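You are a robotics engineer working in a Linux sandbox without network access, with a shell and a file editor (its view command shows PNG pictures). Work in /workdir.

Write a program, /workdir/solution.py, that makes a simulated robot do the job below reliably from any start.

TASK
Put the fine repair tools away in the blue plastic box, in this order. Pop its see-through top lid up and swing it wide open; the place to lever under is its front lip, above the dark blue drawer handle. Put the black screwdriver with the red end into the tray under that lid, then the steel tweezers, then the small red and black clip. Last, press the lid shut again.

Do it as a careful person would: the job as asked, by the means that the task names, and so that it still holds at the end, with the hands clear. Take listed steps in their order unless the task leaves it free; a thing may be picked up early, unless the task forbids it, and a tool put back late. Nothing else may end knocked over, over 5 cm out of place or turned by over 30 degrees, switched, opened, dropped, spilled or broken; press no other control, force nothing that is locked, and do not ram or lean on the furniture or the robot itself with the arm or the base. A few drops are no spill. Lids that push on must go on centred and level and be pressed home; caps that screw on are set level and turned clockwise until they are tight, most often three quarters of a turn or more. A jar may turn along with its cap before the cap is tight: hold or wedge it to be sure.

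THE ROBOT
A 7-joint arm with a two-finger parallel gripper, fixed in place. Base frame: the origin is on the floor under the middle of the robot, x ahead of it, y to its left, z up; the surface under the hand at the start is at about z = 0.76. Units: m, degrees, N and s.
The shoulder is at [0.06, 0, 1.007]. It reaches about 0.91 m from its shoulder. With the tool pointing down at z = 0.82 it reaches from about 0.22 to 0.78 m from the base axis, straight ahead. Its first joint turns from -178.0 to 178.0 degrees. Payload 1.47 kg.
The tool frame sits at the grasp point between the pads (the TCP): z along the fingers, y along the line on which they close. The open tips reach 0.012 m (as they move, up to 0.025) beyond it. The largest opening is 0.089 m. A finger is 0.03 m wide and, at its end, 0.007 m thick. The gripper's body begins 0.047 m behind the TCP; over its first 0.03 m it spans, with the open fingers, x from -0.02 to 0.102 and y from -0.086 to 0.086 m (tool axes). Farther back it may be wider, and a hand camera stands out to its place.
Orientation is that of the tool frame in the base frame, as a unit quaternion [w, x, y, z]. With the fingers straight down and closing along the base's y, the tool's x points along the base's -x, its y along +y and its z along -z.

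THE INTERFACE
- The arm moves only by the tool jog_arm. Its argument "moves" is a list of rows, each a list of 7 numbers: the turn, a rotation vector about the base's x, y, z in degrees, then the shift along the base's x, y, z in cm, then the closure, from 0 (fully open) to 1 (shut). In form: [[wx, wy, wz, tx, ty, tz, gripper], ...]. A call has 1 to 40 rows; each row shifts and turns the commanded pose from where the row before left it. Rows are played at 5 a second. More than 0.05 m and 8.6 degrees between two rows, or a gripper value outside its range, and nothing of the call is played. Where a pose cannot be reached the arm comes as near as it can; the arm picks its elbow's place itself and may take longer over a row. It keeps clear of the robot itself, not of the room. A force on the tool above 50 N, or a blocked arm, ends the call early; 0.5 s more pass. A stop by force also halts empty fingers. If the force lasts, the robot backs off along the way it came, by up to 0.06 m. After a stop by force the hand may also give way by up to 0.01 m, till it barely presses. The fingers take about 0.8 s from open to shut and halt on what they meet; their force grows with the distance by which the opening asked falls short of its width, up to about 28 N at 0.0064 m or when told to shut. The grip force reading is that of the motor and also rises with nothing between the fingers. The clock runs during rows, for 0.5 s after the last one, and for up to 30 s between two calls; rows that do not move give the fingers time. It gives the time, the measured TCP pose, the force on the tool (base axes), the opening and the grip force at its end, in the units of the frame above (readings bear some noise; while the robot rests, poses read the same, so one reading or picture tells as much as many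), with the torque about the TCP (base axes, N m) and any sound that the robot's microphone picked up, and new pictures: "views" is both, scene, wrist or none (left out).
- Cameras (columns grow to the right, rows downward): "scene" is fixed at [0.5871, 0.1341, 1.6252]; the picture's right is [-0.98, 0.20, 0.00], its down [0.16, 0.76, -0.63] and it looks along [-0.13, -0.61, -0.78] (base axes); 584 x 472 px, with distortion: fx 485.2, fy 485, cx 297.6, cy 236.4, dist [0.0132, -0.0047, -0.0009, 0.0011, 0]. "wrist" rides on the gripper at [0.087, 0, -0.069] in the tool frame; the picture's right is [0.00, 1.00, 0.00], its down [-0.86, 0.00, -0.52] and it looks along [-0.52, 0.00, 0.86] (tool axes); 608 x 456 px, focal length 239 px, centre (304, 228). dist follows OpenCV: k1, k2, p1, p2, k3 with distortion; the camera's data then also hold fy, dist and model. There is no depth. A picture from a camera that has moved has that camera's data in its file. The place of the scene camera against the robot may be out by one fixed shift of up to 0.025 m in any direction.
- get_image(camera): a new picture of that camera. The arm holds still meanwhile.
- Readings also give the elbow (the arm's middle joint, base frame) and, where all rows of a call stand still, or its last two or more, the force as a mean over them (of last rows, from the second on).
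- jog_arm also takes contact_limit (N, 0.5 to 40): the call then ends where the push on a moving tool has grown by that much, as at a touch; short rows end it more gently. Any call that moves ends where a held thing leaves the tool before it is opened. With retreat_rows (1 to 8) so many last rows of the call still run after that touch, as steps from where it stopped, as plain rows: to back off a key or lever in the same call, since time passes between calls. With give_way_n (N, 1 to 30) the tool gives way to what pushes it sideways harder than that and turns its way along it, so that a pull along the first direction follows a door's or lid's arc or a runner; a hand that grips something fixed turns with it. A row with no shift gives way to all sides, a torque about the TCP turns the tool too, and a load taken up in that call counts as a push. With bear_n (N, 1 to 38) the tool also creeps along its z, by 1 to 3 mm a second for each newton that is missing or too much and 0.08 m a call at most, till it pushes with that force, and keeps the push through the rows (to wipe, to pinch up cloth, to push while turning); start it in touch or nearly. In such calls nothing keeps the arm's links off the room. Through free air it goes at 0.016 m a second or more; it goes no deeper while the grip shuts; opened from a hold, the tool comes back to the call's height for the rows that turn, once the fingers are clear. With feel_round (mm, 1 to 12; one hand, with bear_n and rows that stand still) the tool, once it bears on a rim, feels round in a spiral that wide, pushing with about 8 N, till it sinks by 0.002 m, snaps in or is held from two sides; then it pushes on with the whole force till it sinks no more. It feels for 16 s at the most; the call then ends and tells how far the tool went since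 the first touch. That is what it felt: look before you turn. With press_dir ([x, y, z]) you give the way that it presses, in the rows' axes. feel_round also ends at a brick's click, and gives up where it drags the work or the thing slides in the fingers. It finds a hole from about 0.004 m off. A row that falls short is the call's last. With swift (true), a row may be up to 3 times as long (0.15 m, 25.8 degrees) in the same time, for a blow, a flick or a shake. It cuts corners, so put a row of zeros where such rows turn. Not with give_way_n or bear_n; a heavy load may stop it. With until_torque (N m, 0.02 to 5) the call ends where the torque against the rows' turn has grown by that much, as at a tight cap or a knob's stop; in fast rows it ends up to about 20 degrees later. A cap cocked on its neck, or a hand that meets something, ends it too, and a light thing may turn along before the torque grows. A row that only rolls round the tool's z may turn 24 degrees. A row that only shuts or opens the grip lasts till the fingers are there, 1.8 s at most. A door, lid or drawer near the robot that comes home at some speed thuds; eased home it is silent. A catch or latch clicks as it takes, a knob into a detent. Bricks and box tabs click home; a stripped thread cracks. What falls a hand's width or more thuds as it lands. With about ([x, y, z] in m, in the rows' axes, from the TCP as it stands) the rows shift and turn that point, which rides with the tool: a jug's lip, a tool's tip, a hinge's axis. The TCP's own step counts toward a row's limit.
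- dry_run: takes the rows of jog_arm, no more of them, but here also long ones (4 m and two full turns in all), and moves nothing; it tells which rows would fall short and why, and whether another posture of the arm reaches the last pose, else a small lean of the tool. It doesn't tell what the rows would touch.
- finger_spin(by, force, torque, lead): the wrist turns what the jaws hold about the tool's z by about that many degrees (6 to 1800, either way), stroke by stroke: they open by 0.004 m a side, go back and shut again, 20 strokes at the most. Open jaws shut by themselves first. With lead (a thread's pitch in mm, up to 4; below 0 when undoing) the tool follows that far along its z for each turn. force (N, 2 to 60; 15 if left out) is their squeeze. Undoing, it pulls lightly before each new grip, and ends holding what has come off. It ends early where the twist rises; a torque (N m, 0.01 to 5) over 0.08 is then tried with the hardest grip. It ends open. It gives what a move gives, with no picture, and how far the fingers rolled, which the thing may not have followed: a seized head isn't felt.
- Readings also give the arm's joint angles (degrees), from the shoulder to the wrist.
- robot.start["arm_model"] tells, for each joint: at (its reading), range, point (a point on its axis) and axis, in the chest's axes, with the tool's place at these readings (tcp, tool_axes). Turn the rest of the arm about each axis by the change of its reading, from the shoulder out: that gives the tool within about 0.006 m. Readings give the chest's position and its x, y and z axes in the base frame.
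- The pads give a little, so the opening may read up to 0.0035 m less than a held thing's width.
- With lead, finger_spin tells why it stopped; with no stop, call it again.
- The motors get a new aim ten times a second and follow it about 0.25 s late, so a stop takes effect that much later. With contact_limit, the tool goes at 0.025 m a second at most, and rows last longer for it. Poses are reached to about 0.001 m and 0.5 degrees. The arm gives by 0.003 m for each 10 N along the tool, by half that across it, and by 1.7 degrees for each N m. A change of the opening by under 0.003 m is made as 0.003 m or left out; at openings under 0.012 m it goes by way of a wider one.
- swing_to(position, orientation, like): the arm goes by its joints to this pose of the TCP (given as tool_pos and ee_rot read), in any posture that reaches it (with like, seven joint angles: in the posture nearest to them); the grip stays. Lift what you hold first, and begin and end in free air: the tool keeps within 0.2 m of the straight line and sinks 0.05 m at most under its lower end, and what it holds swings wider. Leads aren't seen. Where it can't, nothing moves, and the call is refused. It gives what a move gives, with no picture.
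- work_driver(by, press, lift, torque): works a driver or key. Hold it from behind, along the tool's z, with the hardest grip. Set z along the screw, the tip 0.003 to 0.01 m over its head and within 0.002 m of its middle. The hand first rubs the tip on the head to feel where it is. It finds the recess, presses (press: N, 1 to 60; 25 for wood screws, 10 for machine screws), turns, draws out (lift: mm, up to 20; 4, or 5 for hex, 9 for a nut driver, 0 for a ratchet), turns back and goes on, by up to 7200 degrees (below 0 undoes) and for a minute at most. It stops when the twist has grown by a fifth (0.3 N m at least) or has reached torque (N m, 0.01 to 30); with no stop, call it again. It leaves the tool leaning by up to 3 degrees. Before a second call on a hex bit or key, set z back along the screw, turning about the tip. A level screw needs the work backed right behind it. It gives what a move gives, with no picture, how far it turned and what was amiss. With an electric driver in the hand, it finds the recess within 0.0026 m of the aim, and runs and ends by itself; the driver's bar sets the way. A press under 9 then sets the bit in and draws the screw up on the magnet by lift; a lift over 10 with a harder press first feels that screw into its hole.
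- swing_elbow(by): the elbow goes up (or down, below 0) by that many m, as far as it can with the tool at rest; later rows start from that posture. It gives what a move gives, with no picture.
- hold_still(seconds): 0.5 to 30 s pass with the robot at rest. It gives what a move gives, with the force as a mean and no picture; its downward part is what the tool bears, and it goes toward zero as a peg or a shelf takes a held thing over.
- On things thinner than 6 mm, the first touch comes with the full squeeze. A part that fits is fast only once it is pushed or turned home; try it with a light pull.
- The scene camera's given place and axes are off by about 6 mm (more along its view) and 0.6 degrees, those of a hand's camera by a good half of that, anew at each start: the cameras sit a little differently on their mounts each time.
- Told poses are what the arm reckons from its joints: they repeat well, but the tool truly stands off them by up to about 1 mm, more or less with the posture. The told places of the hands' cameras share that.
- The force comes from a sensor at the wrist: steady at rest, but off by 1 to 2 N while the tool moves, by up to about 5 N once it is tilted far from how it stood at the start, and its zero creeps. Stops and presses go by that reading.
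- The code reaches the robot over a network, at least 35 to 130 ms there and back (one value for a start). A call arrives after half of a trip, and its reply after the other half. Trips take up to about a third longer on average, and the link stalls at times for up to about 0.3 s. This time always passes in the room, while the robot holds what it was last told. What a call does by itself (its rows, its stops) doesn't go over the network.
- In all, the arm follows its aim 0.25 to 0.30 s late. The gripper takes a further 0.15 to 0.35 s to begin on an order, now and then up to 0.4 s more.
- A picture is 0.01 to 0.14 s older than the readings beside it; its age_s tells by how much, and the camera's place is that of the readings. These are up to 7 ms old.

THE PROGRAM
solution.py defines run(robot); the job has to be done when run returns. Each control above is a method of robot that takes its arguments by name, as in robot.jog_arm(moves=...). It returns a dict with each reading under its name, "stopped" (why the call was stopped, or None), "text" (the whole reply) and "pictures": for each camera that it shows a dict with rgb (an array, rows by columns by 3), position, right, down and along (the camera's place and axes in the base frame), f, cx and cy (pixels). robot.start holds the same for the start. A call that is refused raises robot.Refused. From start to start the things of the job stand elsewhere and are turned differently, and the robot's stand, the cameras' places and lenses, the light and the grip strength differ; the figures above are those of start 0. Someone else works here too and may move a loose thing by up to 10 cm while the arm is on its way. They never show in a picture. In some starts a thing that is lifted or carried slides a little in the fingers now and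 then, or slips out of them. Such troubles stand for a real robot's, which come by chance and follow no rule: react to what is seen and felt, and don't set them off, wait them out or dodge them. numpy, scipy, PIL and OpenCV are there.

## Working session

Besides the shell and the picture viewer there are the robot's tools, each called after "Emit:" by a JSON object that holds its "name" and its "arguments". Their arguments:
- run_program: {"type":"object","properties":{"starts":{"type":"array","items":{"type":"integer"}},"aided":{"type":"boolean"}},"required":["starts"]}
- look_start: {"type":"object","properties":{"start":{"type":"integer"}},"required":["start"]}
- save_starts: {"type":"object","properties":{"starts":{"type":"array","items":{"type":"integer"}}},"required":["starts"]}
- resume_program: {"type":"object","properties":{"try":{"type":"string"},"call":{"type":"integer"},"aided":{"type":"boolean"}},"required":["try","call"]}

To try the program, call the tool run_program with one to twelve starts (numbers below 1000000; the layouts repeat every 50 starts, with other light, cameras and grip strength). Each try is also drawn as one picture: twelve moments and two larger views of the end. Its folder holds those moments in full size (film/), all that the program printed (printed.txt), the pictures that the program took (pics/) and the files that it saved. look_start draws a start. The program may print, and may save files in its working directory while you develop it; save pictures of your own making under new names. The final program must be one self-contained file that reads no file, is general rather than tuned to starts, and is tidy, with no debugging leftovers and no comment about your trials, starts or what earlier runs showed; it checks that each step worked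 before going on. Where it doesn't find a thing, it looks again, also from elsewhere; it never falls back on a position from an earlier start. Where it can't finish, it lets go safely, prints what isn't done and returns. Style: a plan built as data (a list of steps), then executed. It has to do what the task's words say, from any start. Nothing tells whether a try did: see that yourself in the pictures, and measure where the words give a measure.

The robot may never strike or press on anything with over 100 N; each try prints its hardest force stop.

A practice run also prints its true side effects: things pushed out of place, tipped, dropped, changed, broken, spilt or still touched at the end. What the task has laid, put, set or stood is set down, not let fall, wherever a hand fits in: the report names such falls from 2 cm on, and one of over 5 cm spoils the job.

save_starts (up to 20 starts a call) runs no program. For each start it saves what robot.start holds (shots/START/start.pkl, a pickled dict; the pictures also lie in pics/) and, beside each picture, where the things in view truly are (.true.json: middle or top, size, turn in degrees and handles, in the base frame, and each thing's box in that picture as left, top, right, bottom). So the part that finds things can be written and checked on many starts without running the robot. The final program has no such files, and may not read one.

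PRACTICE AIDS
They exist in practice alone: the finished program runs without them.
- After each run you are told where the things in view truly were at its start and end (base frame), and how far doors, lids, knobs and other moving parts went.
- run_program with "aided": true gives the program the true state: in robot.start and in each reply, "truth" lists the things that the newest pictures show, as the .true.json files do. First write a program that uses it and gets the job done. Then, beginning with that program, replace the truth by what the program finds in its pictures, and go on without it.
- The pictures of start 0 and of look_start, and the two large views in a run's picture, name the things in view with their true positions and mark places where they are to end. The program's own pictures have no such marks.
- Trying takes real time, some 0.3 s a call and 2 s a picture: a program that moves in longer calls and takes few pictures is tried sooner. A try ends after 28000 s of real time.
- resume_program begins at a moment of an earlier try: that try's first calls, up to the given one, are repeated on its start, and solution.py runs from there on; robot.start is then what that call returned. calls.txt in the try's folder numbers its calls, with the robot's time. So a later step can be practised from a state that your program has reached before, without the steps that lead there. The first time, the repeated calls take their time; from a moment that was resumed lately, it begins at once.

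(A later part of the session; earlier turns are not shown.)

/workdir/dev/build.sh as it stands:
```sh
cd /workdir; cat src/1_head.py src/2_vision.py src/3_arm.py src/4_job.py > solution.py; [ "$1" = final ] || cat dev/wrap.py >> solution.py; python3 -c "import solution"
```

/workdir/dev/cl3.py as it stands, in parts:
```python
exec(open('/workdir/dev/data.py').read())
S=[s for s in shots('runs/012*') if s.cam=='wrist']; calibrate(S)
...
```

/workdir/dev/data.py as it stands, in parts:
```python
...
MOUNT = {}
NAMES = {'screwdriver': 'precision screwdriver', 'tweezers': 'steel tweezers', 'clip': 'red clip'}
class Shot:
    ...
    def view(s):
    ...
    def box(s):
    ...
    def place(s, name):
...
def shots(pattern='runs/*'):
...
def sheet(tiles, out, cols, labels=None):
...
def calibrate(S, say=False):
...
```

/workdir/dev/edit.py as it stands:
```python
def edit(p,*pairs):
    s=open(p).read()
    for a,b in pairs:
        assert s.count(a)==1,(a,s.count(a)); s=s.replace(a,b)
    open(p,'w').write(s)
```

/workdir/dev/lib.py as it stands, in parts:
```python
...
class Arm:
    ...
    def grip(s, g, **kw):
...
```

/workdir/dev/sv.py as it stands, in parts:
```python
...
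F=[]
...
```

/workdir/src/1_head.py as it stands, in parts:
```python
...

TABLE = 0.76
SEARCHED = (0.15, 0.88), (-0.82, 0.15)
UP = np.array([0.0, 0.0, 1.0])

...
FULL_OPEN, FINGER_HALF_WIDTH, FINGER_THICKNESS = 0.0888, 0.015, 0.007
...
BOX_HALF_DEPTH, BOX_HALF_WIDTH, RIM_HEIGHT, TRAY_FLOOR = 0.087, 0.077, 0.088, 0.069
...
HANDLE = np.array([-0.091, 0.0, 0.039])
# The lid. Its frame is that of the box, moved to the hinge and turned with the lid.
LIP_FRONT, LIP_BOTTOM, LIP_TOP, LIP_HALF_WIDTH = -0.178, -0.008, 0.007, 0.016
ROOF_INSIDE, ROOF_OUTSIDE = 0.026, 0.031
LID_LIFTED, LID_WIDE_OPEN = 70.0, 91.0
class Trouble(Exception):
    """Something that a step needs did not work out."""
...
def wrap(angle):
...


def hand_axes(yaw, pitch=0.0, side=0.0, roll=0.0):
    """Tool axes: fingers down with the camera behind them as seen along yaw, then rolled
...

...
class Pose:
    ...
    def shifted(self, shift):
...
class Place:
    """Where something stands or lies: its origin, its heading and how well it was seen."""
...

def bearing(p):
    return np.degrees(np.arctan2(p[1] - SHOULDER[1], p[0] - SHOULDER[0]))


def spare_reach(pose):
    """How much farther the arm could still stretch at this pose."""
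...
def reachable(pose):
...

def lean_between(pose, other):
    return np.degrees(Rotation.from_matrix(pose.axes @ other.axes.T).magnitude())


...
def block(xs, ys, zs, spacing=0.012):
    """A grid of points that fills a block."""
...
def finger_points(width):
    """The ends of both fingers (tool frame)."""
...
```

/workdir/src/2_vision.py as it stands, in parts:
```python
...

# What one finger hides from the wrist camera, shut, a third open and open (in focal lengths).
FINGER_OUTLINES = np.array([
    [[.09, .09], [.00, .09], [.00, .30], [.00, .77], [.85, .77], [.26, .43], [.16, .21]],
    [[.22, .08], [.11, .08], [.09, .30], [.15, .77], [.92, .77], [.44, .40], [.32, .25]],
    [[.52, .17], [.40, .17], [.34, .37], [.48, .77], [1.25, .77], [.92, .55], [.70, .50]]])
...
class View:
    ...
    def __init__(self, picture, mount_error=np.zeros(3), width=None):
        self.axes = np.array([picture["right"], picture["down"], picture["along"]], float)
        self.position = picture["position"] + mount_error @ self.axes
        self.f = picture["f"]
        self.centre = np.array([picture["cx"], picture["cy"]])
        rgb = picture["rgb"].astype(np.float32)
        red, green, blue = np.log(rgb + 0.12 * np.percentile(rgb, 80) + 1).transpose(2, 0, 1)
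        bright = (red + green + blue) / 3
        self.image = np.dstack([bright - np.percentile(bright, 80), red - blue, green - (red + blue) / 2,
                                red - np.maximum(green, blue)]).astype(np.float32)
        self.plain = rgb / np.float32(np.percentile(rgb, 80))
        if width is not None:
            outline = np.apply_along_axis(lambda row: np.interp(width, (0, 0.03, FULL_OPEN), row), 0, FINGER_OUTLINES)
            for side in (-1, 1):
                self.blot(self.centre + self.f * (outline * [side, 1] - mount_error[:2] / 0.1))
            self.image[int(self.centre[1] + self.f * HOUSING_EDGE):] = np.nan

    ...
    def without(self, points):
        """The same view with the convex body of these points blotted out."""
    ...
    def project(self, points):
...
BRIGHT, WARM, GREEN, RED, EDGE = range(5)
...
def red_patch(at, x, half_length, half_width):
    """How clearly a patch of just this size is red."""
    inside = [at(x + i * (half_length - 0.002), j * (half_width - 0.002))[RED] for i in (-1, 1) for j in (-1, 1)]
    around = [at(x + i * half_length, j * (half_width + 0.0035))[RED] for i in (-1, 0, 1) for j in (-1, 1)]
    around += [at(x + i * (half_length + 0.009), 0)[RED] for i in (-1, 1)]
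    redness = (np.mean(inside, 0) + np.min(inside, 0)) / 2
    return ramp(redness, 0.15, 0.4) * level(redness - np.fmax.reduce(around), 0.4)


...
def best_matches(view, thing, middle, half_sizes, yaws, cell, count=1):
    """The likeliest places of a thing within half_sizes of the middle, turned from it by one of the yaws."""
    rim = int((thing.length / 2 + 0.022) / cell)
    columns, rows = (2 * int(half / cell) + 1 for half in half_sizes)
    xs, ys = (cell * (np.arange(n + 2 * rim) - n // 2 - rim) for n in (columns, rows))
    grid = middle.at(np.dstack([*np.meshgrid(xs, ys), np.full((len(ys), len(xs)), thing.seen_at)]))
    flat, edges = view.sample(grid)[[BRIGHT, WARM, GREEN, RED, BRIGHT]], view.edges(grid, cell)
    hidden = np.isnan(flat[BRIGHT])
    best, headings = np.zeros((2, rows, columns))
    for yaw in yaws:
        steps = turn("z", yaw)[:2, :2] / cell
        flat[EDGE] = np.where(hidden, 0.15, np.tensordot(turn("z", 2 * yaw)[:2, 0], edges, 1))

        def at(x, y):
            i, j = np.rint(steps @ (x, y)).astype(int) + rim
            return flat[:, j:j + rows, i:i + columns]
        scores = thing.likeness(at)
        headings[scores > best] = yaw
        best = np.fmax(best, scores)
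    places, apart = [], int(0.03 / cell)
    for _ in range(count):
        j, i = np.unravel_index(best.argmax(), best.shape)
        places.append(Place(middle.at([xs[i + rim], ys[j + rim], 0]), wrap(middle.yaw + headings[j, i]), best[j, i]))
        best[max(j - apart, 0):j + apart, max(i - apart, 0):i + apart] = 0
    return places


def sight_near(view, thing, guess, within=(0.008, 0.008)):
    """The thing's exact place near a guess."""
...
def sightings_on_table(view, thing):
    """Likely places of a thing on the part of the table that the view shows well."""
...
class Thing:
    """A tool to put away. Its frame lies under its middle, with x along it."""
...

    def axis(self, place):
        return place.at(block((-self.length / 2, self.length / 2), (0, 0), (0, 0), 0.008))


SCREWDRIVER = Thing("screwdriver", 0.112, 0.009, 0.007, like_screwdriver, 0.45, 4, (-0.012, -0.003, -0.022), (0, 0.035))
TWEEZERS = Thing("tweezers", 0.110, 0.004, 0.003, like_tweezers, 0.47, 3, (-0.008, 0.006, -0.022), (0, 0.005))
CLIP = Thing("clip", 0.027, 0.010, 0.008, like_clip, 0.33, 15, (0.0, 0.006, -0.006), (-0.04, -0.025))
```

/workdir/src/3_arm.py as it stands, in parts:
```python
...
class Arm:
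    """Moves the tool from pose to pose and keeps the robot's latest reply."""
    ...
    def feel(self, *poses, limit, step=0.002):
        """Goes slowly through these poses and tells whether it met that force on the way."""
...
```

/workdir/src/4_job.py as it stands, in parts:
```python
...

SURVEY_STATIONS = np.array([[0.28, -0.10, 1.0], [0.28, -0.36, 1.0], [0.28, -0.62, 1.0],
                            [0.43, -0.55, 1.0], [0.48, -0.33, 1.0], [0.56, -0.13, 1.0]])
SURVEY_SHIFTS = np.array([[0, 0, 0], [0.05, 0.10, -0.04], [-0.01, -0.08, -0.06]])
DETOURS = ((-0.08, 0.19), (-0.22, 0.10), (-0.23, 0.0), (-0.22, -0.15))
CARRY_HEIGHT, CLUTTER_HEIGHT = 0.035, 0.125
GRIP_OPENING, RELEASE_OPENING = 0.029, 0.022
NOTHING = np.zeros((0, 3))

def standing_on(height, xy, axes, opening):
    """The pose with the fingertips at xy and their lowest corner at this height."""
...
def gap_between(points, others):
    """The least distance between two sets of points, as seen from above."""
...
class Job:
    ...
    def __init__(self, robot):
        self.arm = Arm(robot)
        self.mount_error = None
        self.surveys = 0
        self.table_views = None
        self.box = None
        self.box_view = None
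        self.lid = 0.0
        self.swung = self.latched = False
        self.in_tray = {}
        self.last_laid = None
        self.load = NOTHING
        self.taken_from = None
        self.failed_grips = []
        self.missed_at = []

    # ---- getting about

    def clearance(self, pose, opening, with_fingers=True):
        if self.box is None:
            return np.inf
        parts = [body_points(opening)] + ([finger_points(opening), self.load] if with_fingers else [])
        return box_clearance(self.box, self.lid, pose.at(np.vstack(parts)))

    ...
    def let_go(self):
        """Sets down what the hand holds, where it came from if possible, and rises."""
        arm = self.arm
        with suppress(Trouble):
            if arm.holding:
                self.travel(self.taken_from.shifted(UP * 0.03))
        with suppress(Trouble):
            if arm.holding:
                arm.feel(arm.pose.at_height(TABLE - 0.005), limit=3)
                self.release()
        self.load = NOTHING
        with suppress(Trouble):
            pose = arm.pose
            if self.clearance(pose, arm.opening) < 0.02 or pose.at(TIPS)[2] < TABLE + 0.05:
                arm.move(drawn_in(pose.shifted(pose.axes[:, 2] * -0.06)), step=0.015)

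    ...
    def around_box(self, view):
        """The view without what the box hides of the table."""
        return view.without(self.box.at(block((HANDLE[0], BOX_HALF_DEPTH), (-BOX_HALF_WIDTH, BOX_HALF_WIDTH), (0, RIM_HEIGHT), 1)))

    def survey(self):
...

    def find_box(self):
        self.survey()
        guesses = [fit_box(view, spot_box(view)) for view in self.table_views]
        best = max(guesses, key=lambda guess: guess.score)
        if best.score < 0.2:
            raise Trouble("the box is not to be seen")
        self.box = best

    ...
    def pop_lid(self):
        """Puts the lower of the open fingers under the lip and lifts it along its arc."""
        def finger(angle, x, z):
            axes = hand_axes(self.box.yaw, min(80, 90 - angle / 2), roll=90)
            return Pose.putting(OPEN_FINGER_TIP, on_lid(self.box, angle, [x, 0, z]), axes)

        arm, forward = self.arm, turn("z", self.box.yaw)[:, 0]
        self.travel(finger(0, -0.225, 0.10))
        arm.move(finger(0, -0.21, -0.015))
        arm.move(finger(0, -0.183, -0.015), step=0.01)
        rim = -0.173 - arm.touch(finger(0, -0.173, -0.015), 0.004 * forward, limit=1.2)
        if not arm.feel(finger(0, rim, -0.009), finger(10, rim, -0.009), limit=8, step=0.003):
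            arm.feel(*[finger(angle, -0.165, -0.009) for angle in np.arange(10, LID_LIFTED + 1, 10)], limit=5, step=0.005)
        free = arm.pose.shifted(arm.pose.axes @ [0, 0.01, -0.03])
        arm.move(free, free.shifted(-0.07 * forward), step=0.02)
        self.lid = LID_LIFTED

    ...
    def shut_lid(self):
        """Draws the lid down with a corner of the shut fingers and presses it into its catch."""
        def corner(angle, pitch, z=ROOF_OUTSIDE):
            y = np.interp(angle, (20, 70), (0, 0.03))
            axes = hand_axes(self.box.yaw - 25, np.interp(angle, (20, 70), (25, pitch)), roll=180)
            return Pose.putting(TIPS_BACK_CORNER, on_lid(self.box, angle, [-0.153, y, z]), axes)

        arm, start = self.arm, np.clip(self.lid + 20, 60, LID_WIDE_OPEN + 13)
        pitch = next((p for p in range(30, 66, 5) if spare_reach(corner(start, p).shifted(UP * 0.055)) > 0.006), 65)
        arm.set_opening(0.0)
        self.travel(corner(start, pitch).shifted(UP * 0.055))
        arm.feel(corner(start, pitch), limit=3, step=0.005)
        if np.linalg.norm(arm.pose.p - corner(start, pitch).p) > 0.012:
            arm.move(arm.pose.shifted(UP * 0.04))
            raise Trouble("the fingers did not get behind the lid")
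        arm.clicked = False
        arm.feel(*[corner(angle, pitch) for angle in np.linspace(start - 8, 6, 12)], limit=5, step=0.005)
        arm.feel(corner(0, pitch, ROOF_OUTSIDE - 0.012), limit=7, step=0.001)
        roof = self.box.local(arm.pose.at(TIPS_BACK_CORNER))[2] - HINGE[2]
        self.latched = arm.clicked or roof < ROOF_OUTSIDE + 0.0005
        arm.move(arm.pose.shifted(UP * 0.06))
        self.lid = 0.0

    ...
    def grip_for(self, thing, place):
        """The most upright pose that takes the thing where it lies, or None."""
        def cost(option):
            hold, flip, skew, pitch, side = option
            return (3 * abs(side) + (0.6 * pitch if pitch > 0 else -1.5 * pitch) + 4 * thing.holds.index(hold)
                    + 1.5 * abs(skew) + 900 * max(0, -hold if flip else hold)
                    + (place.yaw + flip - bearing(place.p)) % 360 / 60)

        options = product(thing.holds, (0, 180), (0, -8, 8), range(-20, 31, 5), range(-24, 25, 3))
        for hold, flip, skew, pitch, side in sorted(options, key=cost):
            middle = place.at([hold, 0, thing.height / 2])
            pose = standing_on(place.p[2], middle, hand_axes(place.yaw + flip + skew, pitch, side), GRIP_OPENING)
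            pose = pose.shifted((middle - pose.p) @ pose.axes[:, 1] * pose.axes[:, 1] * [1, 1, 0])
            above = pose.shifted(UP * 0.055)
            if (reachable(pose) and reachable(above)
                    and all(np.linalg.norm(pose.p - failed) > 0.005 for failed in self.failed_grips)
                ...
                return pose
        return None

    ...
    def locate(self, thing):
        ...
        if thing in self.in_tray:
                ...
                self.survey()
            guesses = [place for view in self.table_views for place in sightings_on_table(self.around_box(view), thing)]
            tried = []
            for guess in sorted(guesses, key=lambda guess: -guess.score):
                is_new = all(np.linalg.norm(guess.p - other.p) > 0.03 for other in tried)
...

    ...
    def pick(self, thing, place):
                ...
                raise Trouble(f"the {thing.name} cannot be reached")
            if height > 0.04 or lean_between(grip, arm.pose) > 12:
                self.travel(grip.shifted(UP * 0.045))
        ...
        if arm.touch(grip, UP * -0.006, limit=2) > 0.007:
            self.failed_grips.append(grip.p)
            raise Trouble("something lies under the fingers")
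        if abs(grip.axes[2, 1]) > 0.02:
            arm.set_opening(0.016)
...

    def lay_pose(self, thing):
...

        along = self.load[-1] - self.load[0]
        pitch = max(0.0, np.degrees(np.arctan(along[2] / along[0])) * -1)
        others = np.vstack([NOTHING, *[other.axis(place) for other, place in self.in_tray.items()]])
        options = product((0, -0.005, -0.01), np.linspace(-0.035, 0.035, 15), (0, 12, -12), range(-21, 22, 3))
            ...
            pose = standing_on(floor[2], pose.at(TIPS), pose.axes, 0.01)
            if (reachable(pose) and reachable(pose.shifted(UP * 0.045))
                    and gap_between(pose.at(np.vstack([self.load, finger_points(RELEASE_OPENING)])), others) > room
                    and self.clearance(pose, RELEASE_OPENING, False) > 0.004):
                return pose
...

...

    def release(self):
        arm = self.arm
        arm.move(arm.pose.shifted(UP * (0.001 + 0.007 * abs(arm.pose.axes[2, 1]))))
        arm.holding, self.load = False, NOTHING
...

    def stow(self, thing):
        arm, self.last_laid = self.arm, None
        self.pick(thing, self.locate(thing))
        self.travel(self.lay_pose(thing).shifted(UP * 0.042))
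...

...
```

```bash
cd /workdir && grep -v '^\s*$' runs/013_start69/printed.txt | grep -n -i -E 'clip|TROUBLE|touch|feel' | sed -n '20,80p' | cut -c1-230
```

```text
59: 286.0 touch  -> -0.0011 <[0.5107, -0.5609, 0.8311] h1 pitch0 side-6 spare0.022> F[0.2, -0.1, 0.7] w0.0095 j[-38, 58, -25, 52, 19, 68, 122] stopped in row 6:  
63: 313.3 look_closer clip -> [0.3908 -0.6264 0.760 y-97 s0.62] guess [0.3867 -0.6211 0.760 y-94 s0.58] true [0.39, -0.623, 0.765] -94.0 tilt 0
64:       near clip [0.3914 -0.6259 0.760 y-101 s0.58] true [0.39, -0.623, 0.765] -94.0 tilt 0
65:       near clip [0.3893 -0.6260 0.760 y-97 s0.53] true [0.39, -0.623, 0.765] -94.0 tilt 0
66: 330.0 feel  -> True <[0.3889, -0.6311, 0.7687] h80 pitch9 side-18 spare0.023> F[-0.4, 0.6, 0.4] w0.0291 j[-64, 63, -12, 52, 33, 68, 18] stopped in row 11: 
67: 330.0 touch  -> -0.0004 <[0.3889, -0.6311, 0.7687] h80 pitch9 side-18 spare0.023> F[-0.4, 0.6, 0.4] w0.0291 j[-64, 63, -12, 52, 33, 68, 18] stopped in row 11: 
68: 333.1 feel  -> True <[0.3888, -0.6311, 0.7671] h80 pitch9 side-18 spare0.023> F[-0.6, 0.6, 0.2] w0.0165 j[-64, 63, -12, 52, 33, 68, 18] stopped in row 4:  
69:While trying to put the clip into the tray: the fingers missed the clip.
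70:   TROUBLE <run_path>.Trouble: the fingers missed the clip <[0.3885, -0.6312, 0.8094] h80 pitch9 side-18 spare0.021> F[-0.6, 0.5, -0.2] w0.0221 j[-64, 60, -12, 50, 32, 72, 19]   None
71:   MOVED red clip [0.39, -0.623, 0.765] -94.0 -> [0.414, -0.629, 0.765] -153.0 0 at tray red clip
74:       sightings clip [0.4423 -0.6354 0.829 y0 s0.00] [0.4423 -0.6354 0.829 y0 s0.00] true [0.414, -0.629, 0.765] -153.0 tilt 0
75: 380.4 look_closer clip -> [0.4107 -0.6309 0.760 y-154 s0.61] guess [0.4101 -0.6283 0.760 y-146 s0.60] true [0.414, -0.629, 0.765] -153.0 tilt 0
76:       near clip [0.4120 -0.6303 0.760 y-154 s0.64] true [0.414, -0.629, 0.765] -153.0 tilt 0
77:       near clip [0.4120 -0.6303 0.760 y-150 s0.47] true [0.414, -0.629, 0.765] -153.0 tilt 0
78: 392.8 feel  -> True <[0.4063, -0.6329, 0.7641] h26 pitch10 side-3 spare0.019> F[-0.5, 0.3, 0.7] w0.0291 j[-59, 64, -11, 50, 22, 65, 80] stopped in row 11: 
79: 392.8 touch  -> 0.0004 <[0.4063, -0.6329, 0.7641] h26 pitch10 side-3 spare0.019> F[-0.5, 0.3, 0.7] w0.0291 j[-59, 64, -11, 50, 22, 65, 80] stopped in row 11: 
80: 395.7 feel  -> True <[0.4064, -0.633, 0.764] h26 pitch10 side-3 spare0.019> F[-0.5, 0.5, 0.7] w0.0165 j[-59, 64, -11, 50, 22, 65, 80] stopped in row 4:  
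81:       near clip [0.4116 -0.6305 0.761 y-150 s0.48] true [0.414, -0.629, 0.765] -153.0 tilt 0
82: 398.8 pick clip -> None <[0.4064, -0.633, 0.764] h26 pitch10 side-3 spare0.019> w0.012
83: 398.8 lay_pose clip -> <[0.4779, -0.5913, 0.8315] h0 pitch10 side0 spare0.020> 
84:While trying to put the clip into the tray: it slipped out of the fingers.
85:   TROUBLE <run_path>.Slipped: it slipped out of the fingers <[0.2939, -0.5678, 0.7982] h0 pitch10 side0 spare0.123> F[-0.2, 0.4, 0.3] w0.0 j[-55, 36, -20, 94, 27, 52, 93] stopped in row 10:  stopped in row 10: the held thing l
86:   MOVED red clip [0.414, -0.629, 0.765] -153.0 -> [0.3, -0.583, 0.765] -103.0 0 at tray red clip
89:       sightings clip [0.4426 -0.6358 0.829 y0 s0.00] [0.4426 -0.6358 0.829 y0 s0.00] true [0.3, -0.583, 0.765] -103.0 tilt 0
90: 443.3 look_closer clip -> [0.3009 -0.5878 0.760 y-105 s0.62] guess [0.2969 -0.5824 0.760 y-101 s0.56] true [0.3, -0.583, 0.765] -103.0 tilt 0
91:       near clip [0.3008 -0.5862 0.760 y-101 s0.65] true [0.3, -0.583, 0.765] -103.0 tilt 0
92:       near clip [0.3008 -0.5862 0.760 y-101 s0.60] true [0.3, -0.583, 0.765] -103.0 tilt 0
93: 453.6 feel  -> True <[0.3016, -0.5864, 0.7604] h78 pitch0 side0 spare0.090> F[-0.3, 0.0, 0.7] w0.0291 j[-62, 44, -7, 84, 6, 52, 30] stopped in row 9:  
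94: 453.6 touch  -> 0.0004 <[0.3016, -0.5864, 0.7604] h78 pitch0 side0 spare0.090> F[-0.3, 0.0, 0.7] w0.0291 j[-62, 44, -7, 84, 6, 52, 30] stopped in row 9:  
95:       near clip [0.3007 -0.5867 0.761 y-105 s0.60] true [0.3, -0.583, 0.765] -103.0 tilt 0
96: 456.9 pick clip -> None <[0.3016, -0.5864, 0.7606] h78 pitch0 side0 spare0.090> w0.012
97: 456.9 lay_pose clip -> <[0.4843, -0.5917, 0.8309] h0 pitch-0 side-9 spare0.025> 
98:       near clip [0.4818 -0.5901 0.873 y-179 s0.21] true [0.486, -0.591, 0.877] -179.0 tilt 9
99: 464.8 check_load clip -> None load [0.4822 -0.5917 0.873 y0 s0.00] true [0.486, -0.591, 0.877] -179.0 tilt 9
100: 464.8 lay_pose clip -> <[0.4858, -0.5917, 0.8309] h0 pitch-0 side-9 spare0.024> 
101: 467.7 feel  -> False <[0.4868, -0.5913, 0.8374] h0 pitch-0 side-9 spare0.023> F[0.2, 0.0, 0.5] w0.012 j[-41, 57, -23, 53, 15, 65, 121]  
102: 470.0 feel  -> True <[0.4859, -0.5918, 0.8321] h0 pitch0 side-9 spare0.025> F[0.1, 0.4, 1.2] w0.012 j[-41, 57, -23, 54, 16, 64, 120] stopped in row 9:  
103: 470.0 touch  -> -0.0008 <[0.4859, -0.5918, 0.8321] h0 pitch0 side-9 spare0.025> F[0.1, 0.4, 1.2] w0.012 j[-41, 57, -23, 54, 16, 64, 120] stopped in row 9:  
106:       sightings clip [0.4858 -0.5888 0.829 y169 s0.67] [0.4430 -0.6361 0.829 y0 s0.00] true [0.487, -0.592, 0.835] 180.0 tilt 0
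107: 494.6 feel  -> False <[0.6897, -0.5402, 0.9978] h155 pitch-40 side-0 spare0.026> F[0.3, 0.1, -0.2] w0.0 j[-44, 48, 1, 55, 18, 40, -28]  
108: 507.9 feel  -> False <[0.4745, -0.5711, 0.9011] h156 pitch-25 side0 spare0.101> F[0.1, 0.2, 0.2] w0.0 j[-58, 32, 0, 87, 20, 40, -46]  
109: 513.2 feel  -> True <[0.473, -0.5731, 0.8847] h156 pitch-25 side-0 spare0.101> F[-0.2, 0.4, 0.8] w0.0 j[-58, 34, 0, 87, 21, 40, -47] stopped in row 23: click
```

```bash
cd /workdir && python3 - <<'E'
exec(open('dev/data.py').read())
S=[s for s in shots('runs/013_start58') if s.cam=='wrist']; calibrate(S)
X=[s for s in S if s.tag=='survey'][:6]
T=[]
t=X[-1].place('tweezers'); print(t)
for s in X:
    v=s.view; im=v.rgb.copy()
    px=v.project(t.at([[-.055,0,.003],[.055,0,.003]])).astype(int)
    for p in px: cv2.circle(im,tuple(map(int,p)),6,(255,0,255),1)
    T.append(im)
    print(v.position, sight_near(v,TWEEZERS,replace(t,p=np.r_[t.p[:2],TABLE])).score)
sheet(T,'v/a.png',3)
E
```

```text
Place(p=array([ 0.234, -0.466,  0.76 ]), yaw=6.0, score=0.0)
[ 0.1966 -0.1179  1.0709] 0.021162569522857666
[ 0.1945 -0.362   1.0699] 0.7121333479881287
[ 0.1952 -0.6218  1.0708] 0.7327629923820496
[ 0.3444 -0.5525  1.0702] 0.039158739149570465
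[ 0.3945 -0.3313  1.0699] 0.0
[ 0.4811 -0.1616  1.071 ] 0.0
```

```bash
cd /workdir && python3 dev/sv.py t 'runs/013_start58'; grep -v '^\s*$' runs/013_start58/printed.txt | grep -E 'look_closer|TROUBLE|MOVED|pick' | cut -c1-200
```

```text
/013_start58 6 0.71* 0.70* 0.32  0.31  0.30  0.27  0.23  0.23    16.1s
 124.5 look_closer screwdriver -> [0.7373 -0.2074 0.760 y56 s0.66] guess [0.7383 -0.2087 0.760 y56 s0.44] true [0.737, -0.205, 0.767] 55.0 tilt 0
 140.2 pick screwdriver -> None <[0.7305, -0.2159, 0.7635] h56 pitch-0 side0 spare0.019> w0.0099
   TROUBLE <run_path>.Slipped: it slipped out of the fingers <[0.4428, -0.3331, 0.8759] h0 pitch0 side-0 spare0.196> F[0.2, -0.3, -0.4] w0.0 j[-14, 12, -29, 115, 8, 54, 133] stopped in row 27:  stoppe
   MOVED precision screwdriver [0.737, -0.205, 0.767] 55.0 -> [0.459, -0.355, 0.764] 7.0 180 at tray precision screwdriver
 198.8 look_closer screwdriver -> [0.4579 -0.3568 0.760 y7 s0.64] guess [0.4589 -0.3567 0.760 y7 s0.66] true [0.459, -0.355, 0.764] 7.0 tilt 180
 212.6 pick screwdriver -> None <[0.4459, -0.3573, 0.7605] h6 pitch-0 side0 spare0.197> w0.0099
 254.6 look_closer tweezers -> None guess [0.4577 -0.2969 0.760 y89 s0.35] true [0.234, -0.466, 0.76] 6.0 tilt 2
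 263.4 look_closer tweezers -> None guess [0.4618 -0.4182 0.760 y-92 s0.29] true [0.234, -0.466, 0.76] 6.0 tilt 2
 269.9 look_closer tweezers -> None guess [0.7861 0.0429 0.760 y2 s0.27] true [0.234, -0.466, 0.76] 6.0 tilt 2
 313.4 look_closer tweezers -> [0.2344 -0.4680 0.760 y6 s0.55] guess [0.2323 -0.4673 0.760 y9 s0.70] true [0.234, -0.466, 0.76] 6.0 tilt 2
 327.0 pick tweezers -> None <[0.2264, -0.4677, 0.7606] h6 pitch0 side0 spare0.228> w0.0096
 359.1 look_closer clip -> [0.4280 -0.3014 0.760 y34 s0.55] guess [0.4272 -0.3020 0.760 y34 s0.54] true [0.428, -0.298, 0.765] 30.0 tilt 0
 372.2 pick clip -> None <[0.4286, -0.3006, 0.7606] h30 pitch0 side-0 spare0.249> w0.0119
```

```bash
cd /workdir && cp -r src /tmp/src_013 && cp -r src dev/src_013 && sh dev/build.sh final && awk 'length>112 {print FILENAME": "FNR": "length}' src/*.py; python3 -m pyflakes solution.py 2>&1 | head; python3 - <<'E'
import re,ast
s=open('/workdir/solution.py').read()
t=ast.parse(s)
names=set()
for n in ast.walk(t):
    if isinstance(n,(ast.FunctionDef,ast.ClassDef)): names.add(n.name)
    if isinstance(n,ast.Name) and isinstance(n.ctx,ast.Store): names.add(n.id)
    if isinstance(n,ast.Attribute) and isinstance(n.ctx,ast.Store): names.add(n.attr)
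    if isinstance(n,ast.arg): names.add(n.arg)
print([n for n in names if len(re.findall(r'\b'+n+r'\b',s))<2])
E
```

```text
src/2_vision.py: 31: 118
src/2_vision.py: 188: 113
src/2_vision.py: 256: 117
src/2_vision.py: 297: 120
src/4_job.py: 103: 131
src/4_job.py: 166: 122
src/4_job.py: 201: 116
src/4_job.py: 233: 113
src/4_job.py: 260: 120
src/4_job.py: 327: 115
python3.13: No module named pyflakes
['run', 'LIP_HALF_WIDTH']
```

```bash
cd /workdir && python3 - <<'E'
exec(open('dev/edit.py').read())
edit('src/1_head.py',
 ("LIP_FRONT, LIP_BOTTOM, LIP_TOP, LIP_HALF_WIDTH = -0.178, -0.008, 0.007, 0.016","LIP_FRONT, LIP_BOTTOM, LIP_TOP = -0.178, -0.008, 0.007"),
 ("TABLE = 0.76\nSEARCHED = (0.15, 0.88), (-0.82, 0.15)\n","# The height of the table, and the ranges of x and y in which the box is looked for.\nTABLE = 0.76\nSEARCHED = (0.15, 0.88), (-0.82, 0.15)\n"),
 ("def bearing(p):\n","def bearing(p):\n    \"\"\"The heading of a point as seen from the shoulder.\"\"\"\n"),
 ("def lean_between(pose, other):","def angle_between(pose, other):"),
)
edit('src/2_vision.py',
 ("""            outline = np.apply_along_axis(lambda row: np.interp(width, (0, 0.03, FULL_OPEN), row), 0, FINGER_OUTLINES)
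""","""            shares = [np.interp(width, FINGER_OUTLINE_WIDTHS, row) for row in np.eye(3)]
            outline = np.tensordot(shares, FINGER_OUTLINES, 1)
"""),
 ("# What one finger hides from the wrist camera, shut, a third open and open (in focal lengths).\n",
  "# What one finger hides from the wrist camera at three openings (in focal lengths).\nFINGER_OUTLINE_WIDTHS = (0.0, 0.03, FULL_OPEN)\n"),
 ("""    inside = [at(x + i * (half_length - 0.002), j * (half_width - 0.002))[RED] for i in (-1, 1) for j in (-1, 1)]
""","""    inside = [at(x + i * (half_length - 0.002), j * (half_width - 0.002))[RED]
              for i in (-1, 1) for j in (-1, 1)]
"""),
 ("""        places.append(Place(middle.at([xs[i + rim], ys[j + rim], 0]), wrap(middle.yaw + headings[j, i]), best[j, i]))
""","""        origin = middle.at([xs[i + rim], ys[j + rim], 0])
        places.append(Place(origin, wrap(middle.yaw + headings[j, i]), best[j, i]))
"""),
 ("""SCREWDRIVER = Thing("screwdriver", 0.112, 0.009, 0.007, like_screwdriver, 0.45, 4, (-0.012, -0.003, -0.022), (0, 0.035))
TWEEZERS = Thing("tweezers", 0.110, 0.004, 0.003, like_tweezers, 0.47, 3, (-0.008, 0.006, -0.022), (0, 0.005))
CLIP = Thing("clip", 0.027, 0.010, 0.008, like_clip, 0.33, 15, (0.0, 0.006, -0.006), (-0.04, -0.025))
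""","""SCREWDRIVER = Thing("screwdriver", length=0.112, height=0.009, seen_at=0.007, likeness=like_screwdriver,
                    sure=0.45, turn_step=4, holds=(-0.012, -0.003, -0.022), spot=(0, 0.035))
TWEEZERS = Thing("tweezers", length=0.110, height=0.004, seen_at=0.003, likeness=like_tweezers,
                 sure=0.47, turn_step=3, holds=(-0.008, 0.006, -0.022), spot=(0, 0.005))
CLIP = Thing("clip", length=0.027, height=0.010, seen_at=0.008, likeness=like_clip,
             sure=0.33, turn_step=15, holds=(0.0, 0.006, -0.006), spot=(-0.04, -0.025))
"""),
 ("    def axis(self, place):\n","    def axis(self, place):\n        \"\"\"Points along the thing as it lies at this place.\"\"\"\n"),
)
edit('src/4_job.py',
 ("""SURVEY_STATIONS = np.array""","""# Where the table is looked at from, and how those places differ from one survey to the next.
SURVEY_STATIONS = np.array"""),
 ("""[[0, 0, 0], [0.05, 0.10, -0.04], [-0.01, -0.08, -0.06]])
DETOURS = ((-0.08, 0.19), (-0.22, 0.10), (-0.23, 0.0), (-0.22, -0.15))
CARRY_HEIGHT""","""[[0, 0, 0], [0.01, 0.10, -0.03], [-0.01, -0.08, -0.06], [0.06, 0.05, -0.04]])

# Places beside the box (in its frame), and the heights of the fingertips on the way there.
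DETOURS = ((-0.08, 0.19), (-0.22, 0.10), (-0.23, 0.0), (-0.22, -0.15))
CARRY_HEIGHT"""),
 ("CARRY_HEIGHT, CLUTTER_HEIGHT = 0.035, 0.125\n","CARRY_HEIGHT, CLUTTER_HEIGHT = 0.035, 0.125\n\n"),
 ("""        return view.without(self.box.at(block((HANDLE[0], BOX_HALF_DEPTH), (-BOX_HALF_WIDTH, BOX_HALF_WIDTH), (0, RIM_HEIGHT), 1)))
""","""        corners = product((HANDLE[0], BOX_HALF_DEPTH), (-BOX_HALF_WIDTH, BOX_HALF_WIDTH), (0, RIM_HEIGHT))
        return view.without(self.box.at(list(corners)))
"""),
 ("""            arm.feel(*[finger(angle, -0.165, -0.009) for angle in np.arange(10, LID_LIFTED + 1, 10)], limit=5, step=0.005)
""","""            arc = [finger(angle, -0.165, -0.009) for angle in np.arange(10, LID_LIFTED + 1, 10)]
            arm.feel(*arc, limit=5, step=0.005)
"""),
 ("""        pitch = next((p for p in range(30, 66, 5) if spare_reach(corner(start, p).shifted(UP * 0.055)) > 0.006), 65)
""","""        pitches = [p for p in range(30, 66, 5) if spare_reach(corner(start, p).shifted(UP * 0.055)) > 0.006]
        pitch = min(pitches, default=65)
"""),
 ("""            pose = standing_on(place.p[2], middle, hand_axes(place.yaw + flip + skew, pitch, side), GRIP_OPENING)
""","""            axes = hand_axes(place.yaw + flip + skew, pitch, side)
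            pose = standing_on(place.p[2], middle, axes, GRIP_OPENING)
"""),
 ("""            guesses = [place for view in self.table_views for place in sightings_on_table(self.around_box(view), thing)]
""","""            guesses = [place for view in self.table_views
                       for place in sightings_on_table(self.around_box(view), thing)]
"""),
 ("lean_between(grip","angle_between(grip"),
 ("""            self.release()
            raise Trouble(f"the fingers missed""","""            self.failed_grips.append(grip.p)
            self.release()
            raise Trouble(f"the fingers missed"""),
 ("""        pitch = max(0.0, np.degrees(np.arctan(along[2] / along[0])) * -1)
""","""        pitch = max(0.0, -np.degrees(np.arctan(along[2] / along[0])))
"""),
 ("""            if (reachable(pose) and reachable(pose.shifted(UP * 0.045))
                    and gap_between(pose.at(np.vstack([self.load, finger_points(RELEASE_OPENING)])), others) > room
""","""            lowered = pose.at(np.vstack([self.load, finger_points(RELEASE_OPENING)]))
            if (reachable(pose) and reachable(pose.shifted(UP * 0.045))
                    and gap_between(lowered, others) > room
"""),
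 ("""    def clearance(self, pose, opening, with_fingers=True):
""","""    def clearance(self, pose, opening, with_fingers=True):
        \"\"\"How far the hand, with what it holds, stays from the box and its lid at this pose.\"\"\"
"""),
 ("""    def find_box(self):
""","""    def find_box(self):
        \"\"\"Looks the table over and takes the place at which the box fits best.\"\"\"
"""),
 ("""    def release(self):
""","""    def release(self):
        \"\"\"Eases off the ground, opens the fingers a little and draws them up.\"\"\"
"""),
 ("""    def stow(self, thing):
""","""    def stow(self, thing):
        \"\"\"Fetches the thing and lowers it until it touches the tray's floor.\"\"\"
"""),
 ("""        self.arm = Arm(robot)
        self.mount_error = None
        self.surveys = 0
        self.table_views = None
        self.box = None
        self.box_view = None
        self.lid = 0.0
        self.swung = self.latched = False
        self.in_tray = {}
        self.last_laid = None
        self.load = NOTHING
        self.taken_from = None
        self.failed_grips = []
        self.missed_at = []
""","""        self.arm = Arm(robot)
        self.mount_error = None   # of the wrist camera
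        self.surveys = 0
        self.table_views = None   # from the latest survey
        self.box = None
        self.box_view = None      # from the latest look at the box
        self.lid = 0.0            # the angle by which it is open
        self.swung = False
        self.latched = False
        self.in_tray = {}         # the places of the things seen there
        self.last_laid = None
        self.load = NOTHING       # points along the held thing (tool frame)
        self.taken_from = None
        self.failed_grips = []
        self.missed_at = []       # places at which a thing did not show again
"""),
)
E
sh dev/build.sh && awk 'length>112 {print FILENAME": "FNR": "length}' src/*.py; python3 - <<'E'
import sys; sys.path.insert(0,'/workdir')
exec(open('/workdir/dev/data.py').read())
for w in (0,0.012,0.03,0.05,0.0888,0.09):
    a=np.apply_along_axis(lambda row: np.interp(w, (0, 0.03, FULL_OPEN), row), 0, FINGER_OUTLINES)
    b=np.tensordot([np.interp(w, FINGER_OUTLINE_WIDTHS, row) for row in np.eye(3)], FINGER_OUTLINES, 1)
    print(np.abs(a-b).max())
E
```

```text
0.0
5.551115123125783e-17
0.0
2.220446049250313e-16
0.0
0.0
```

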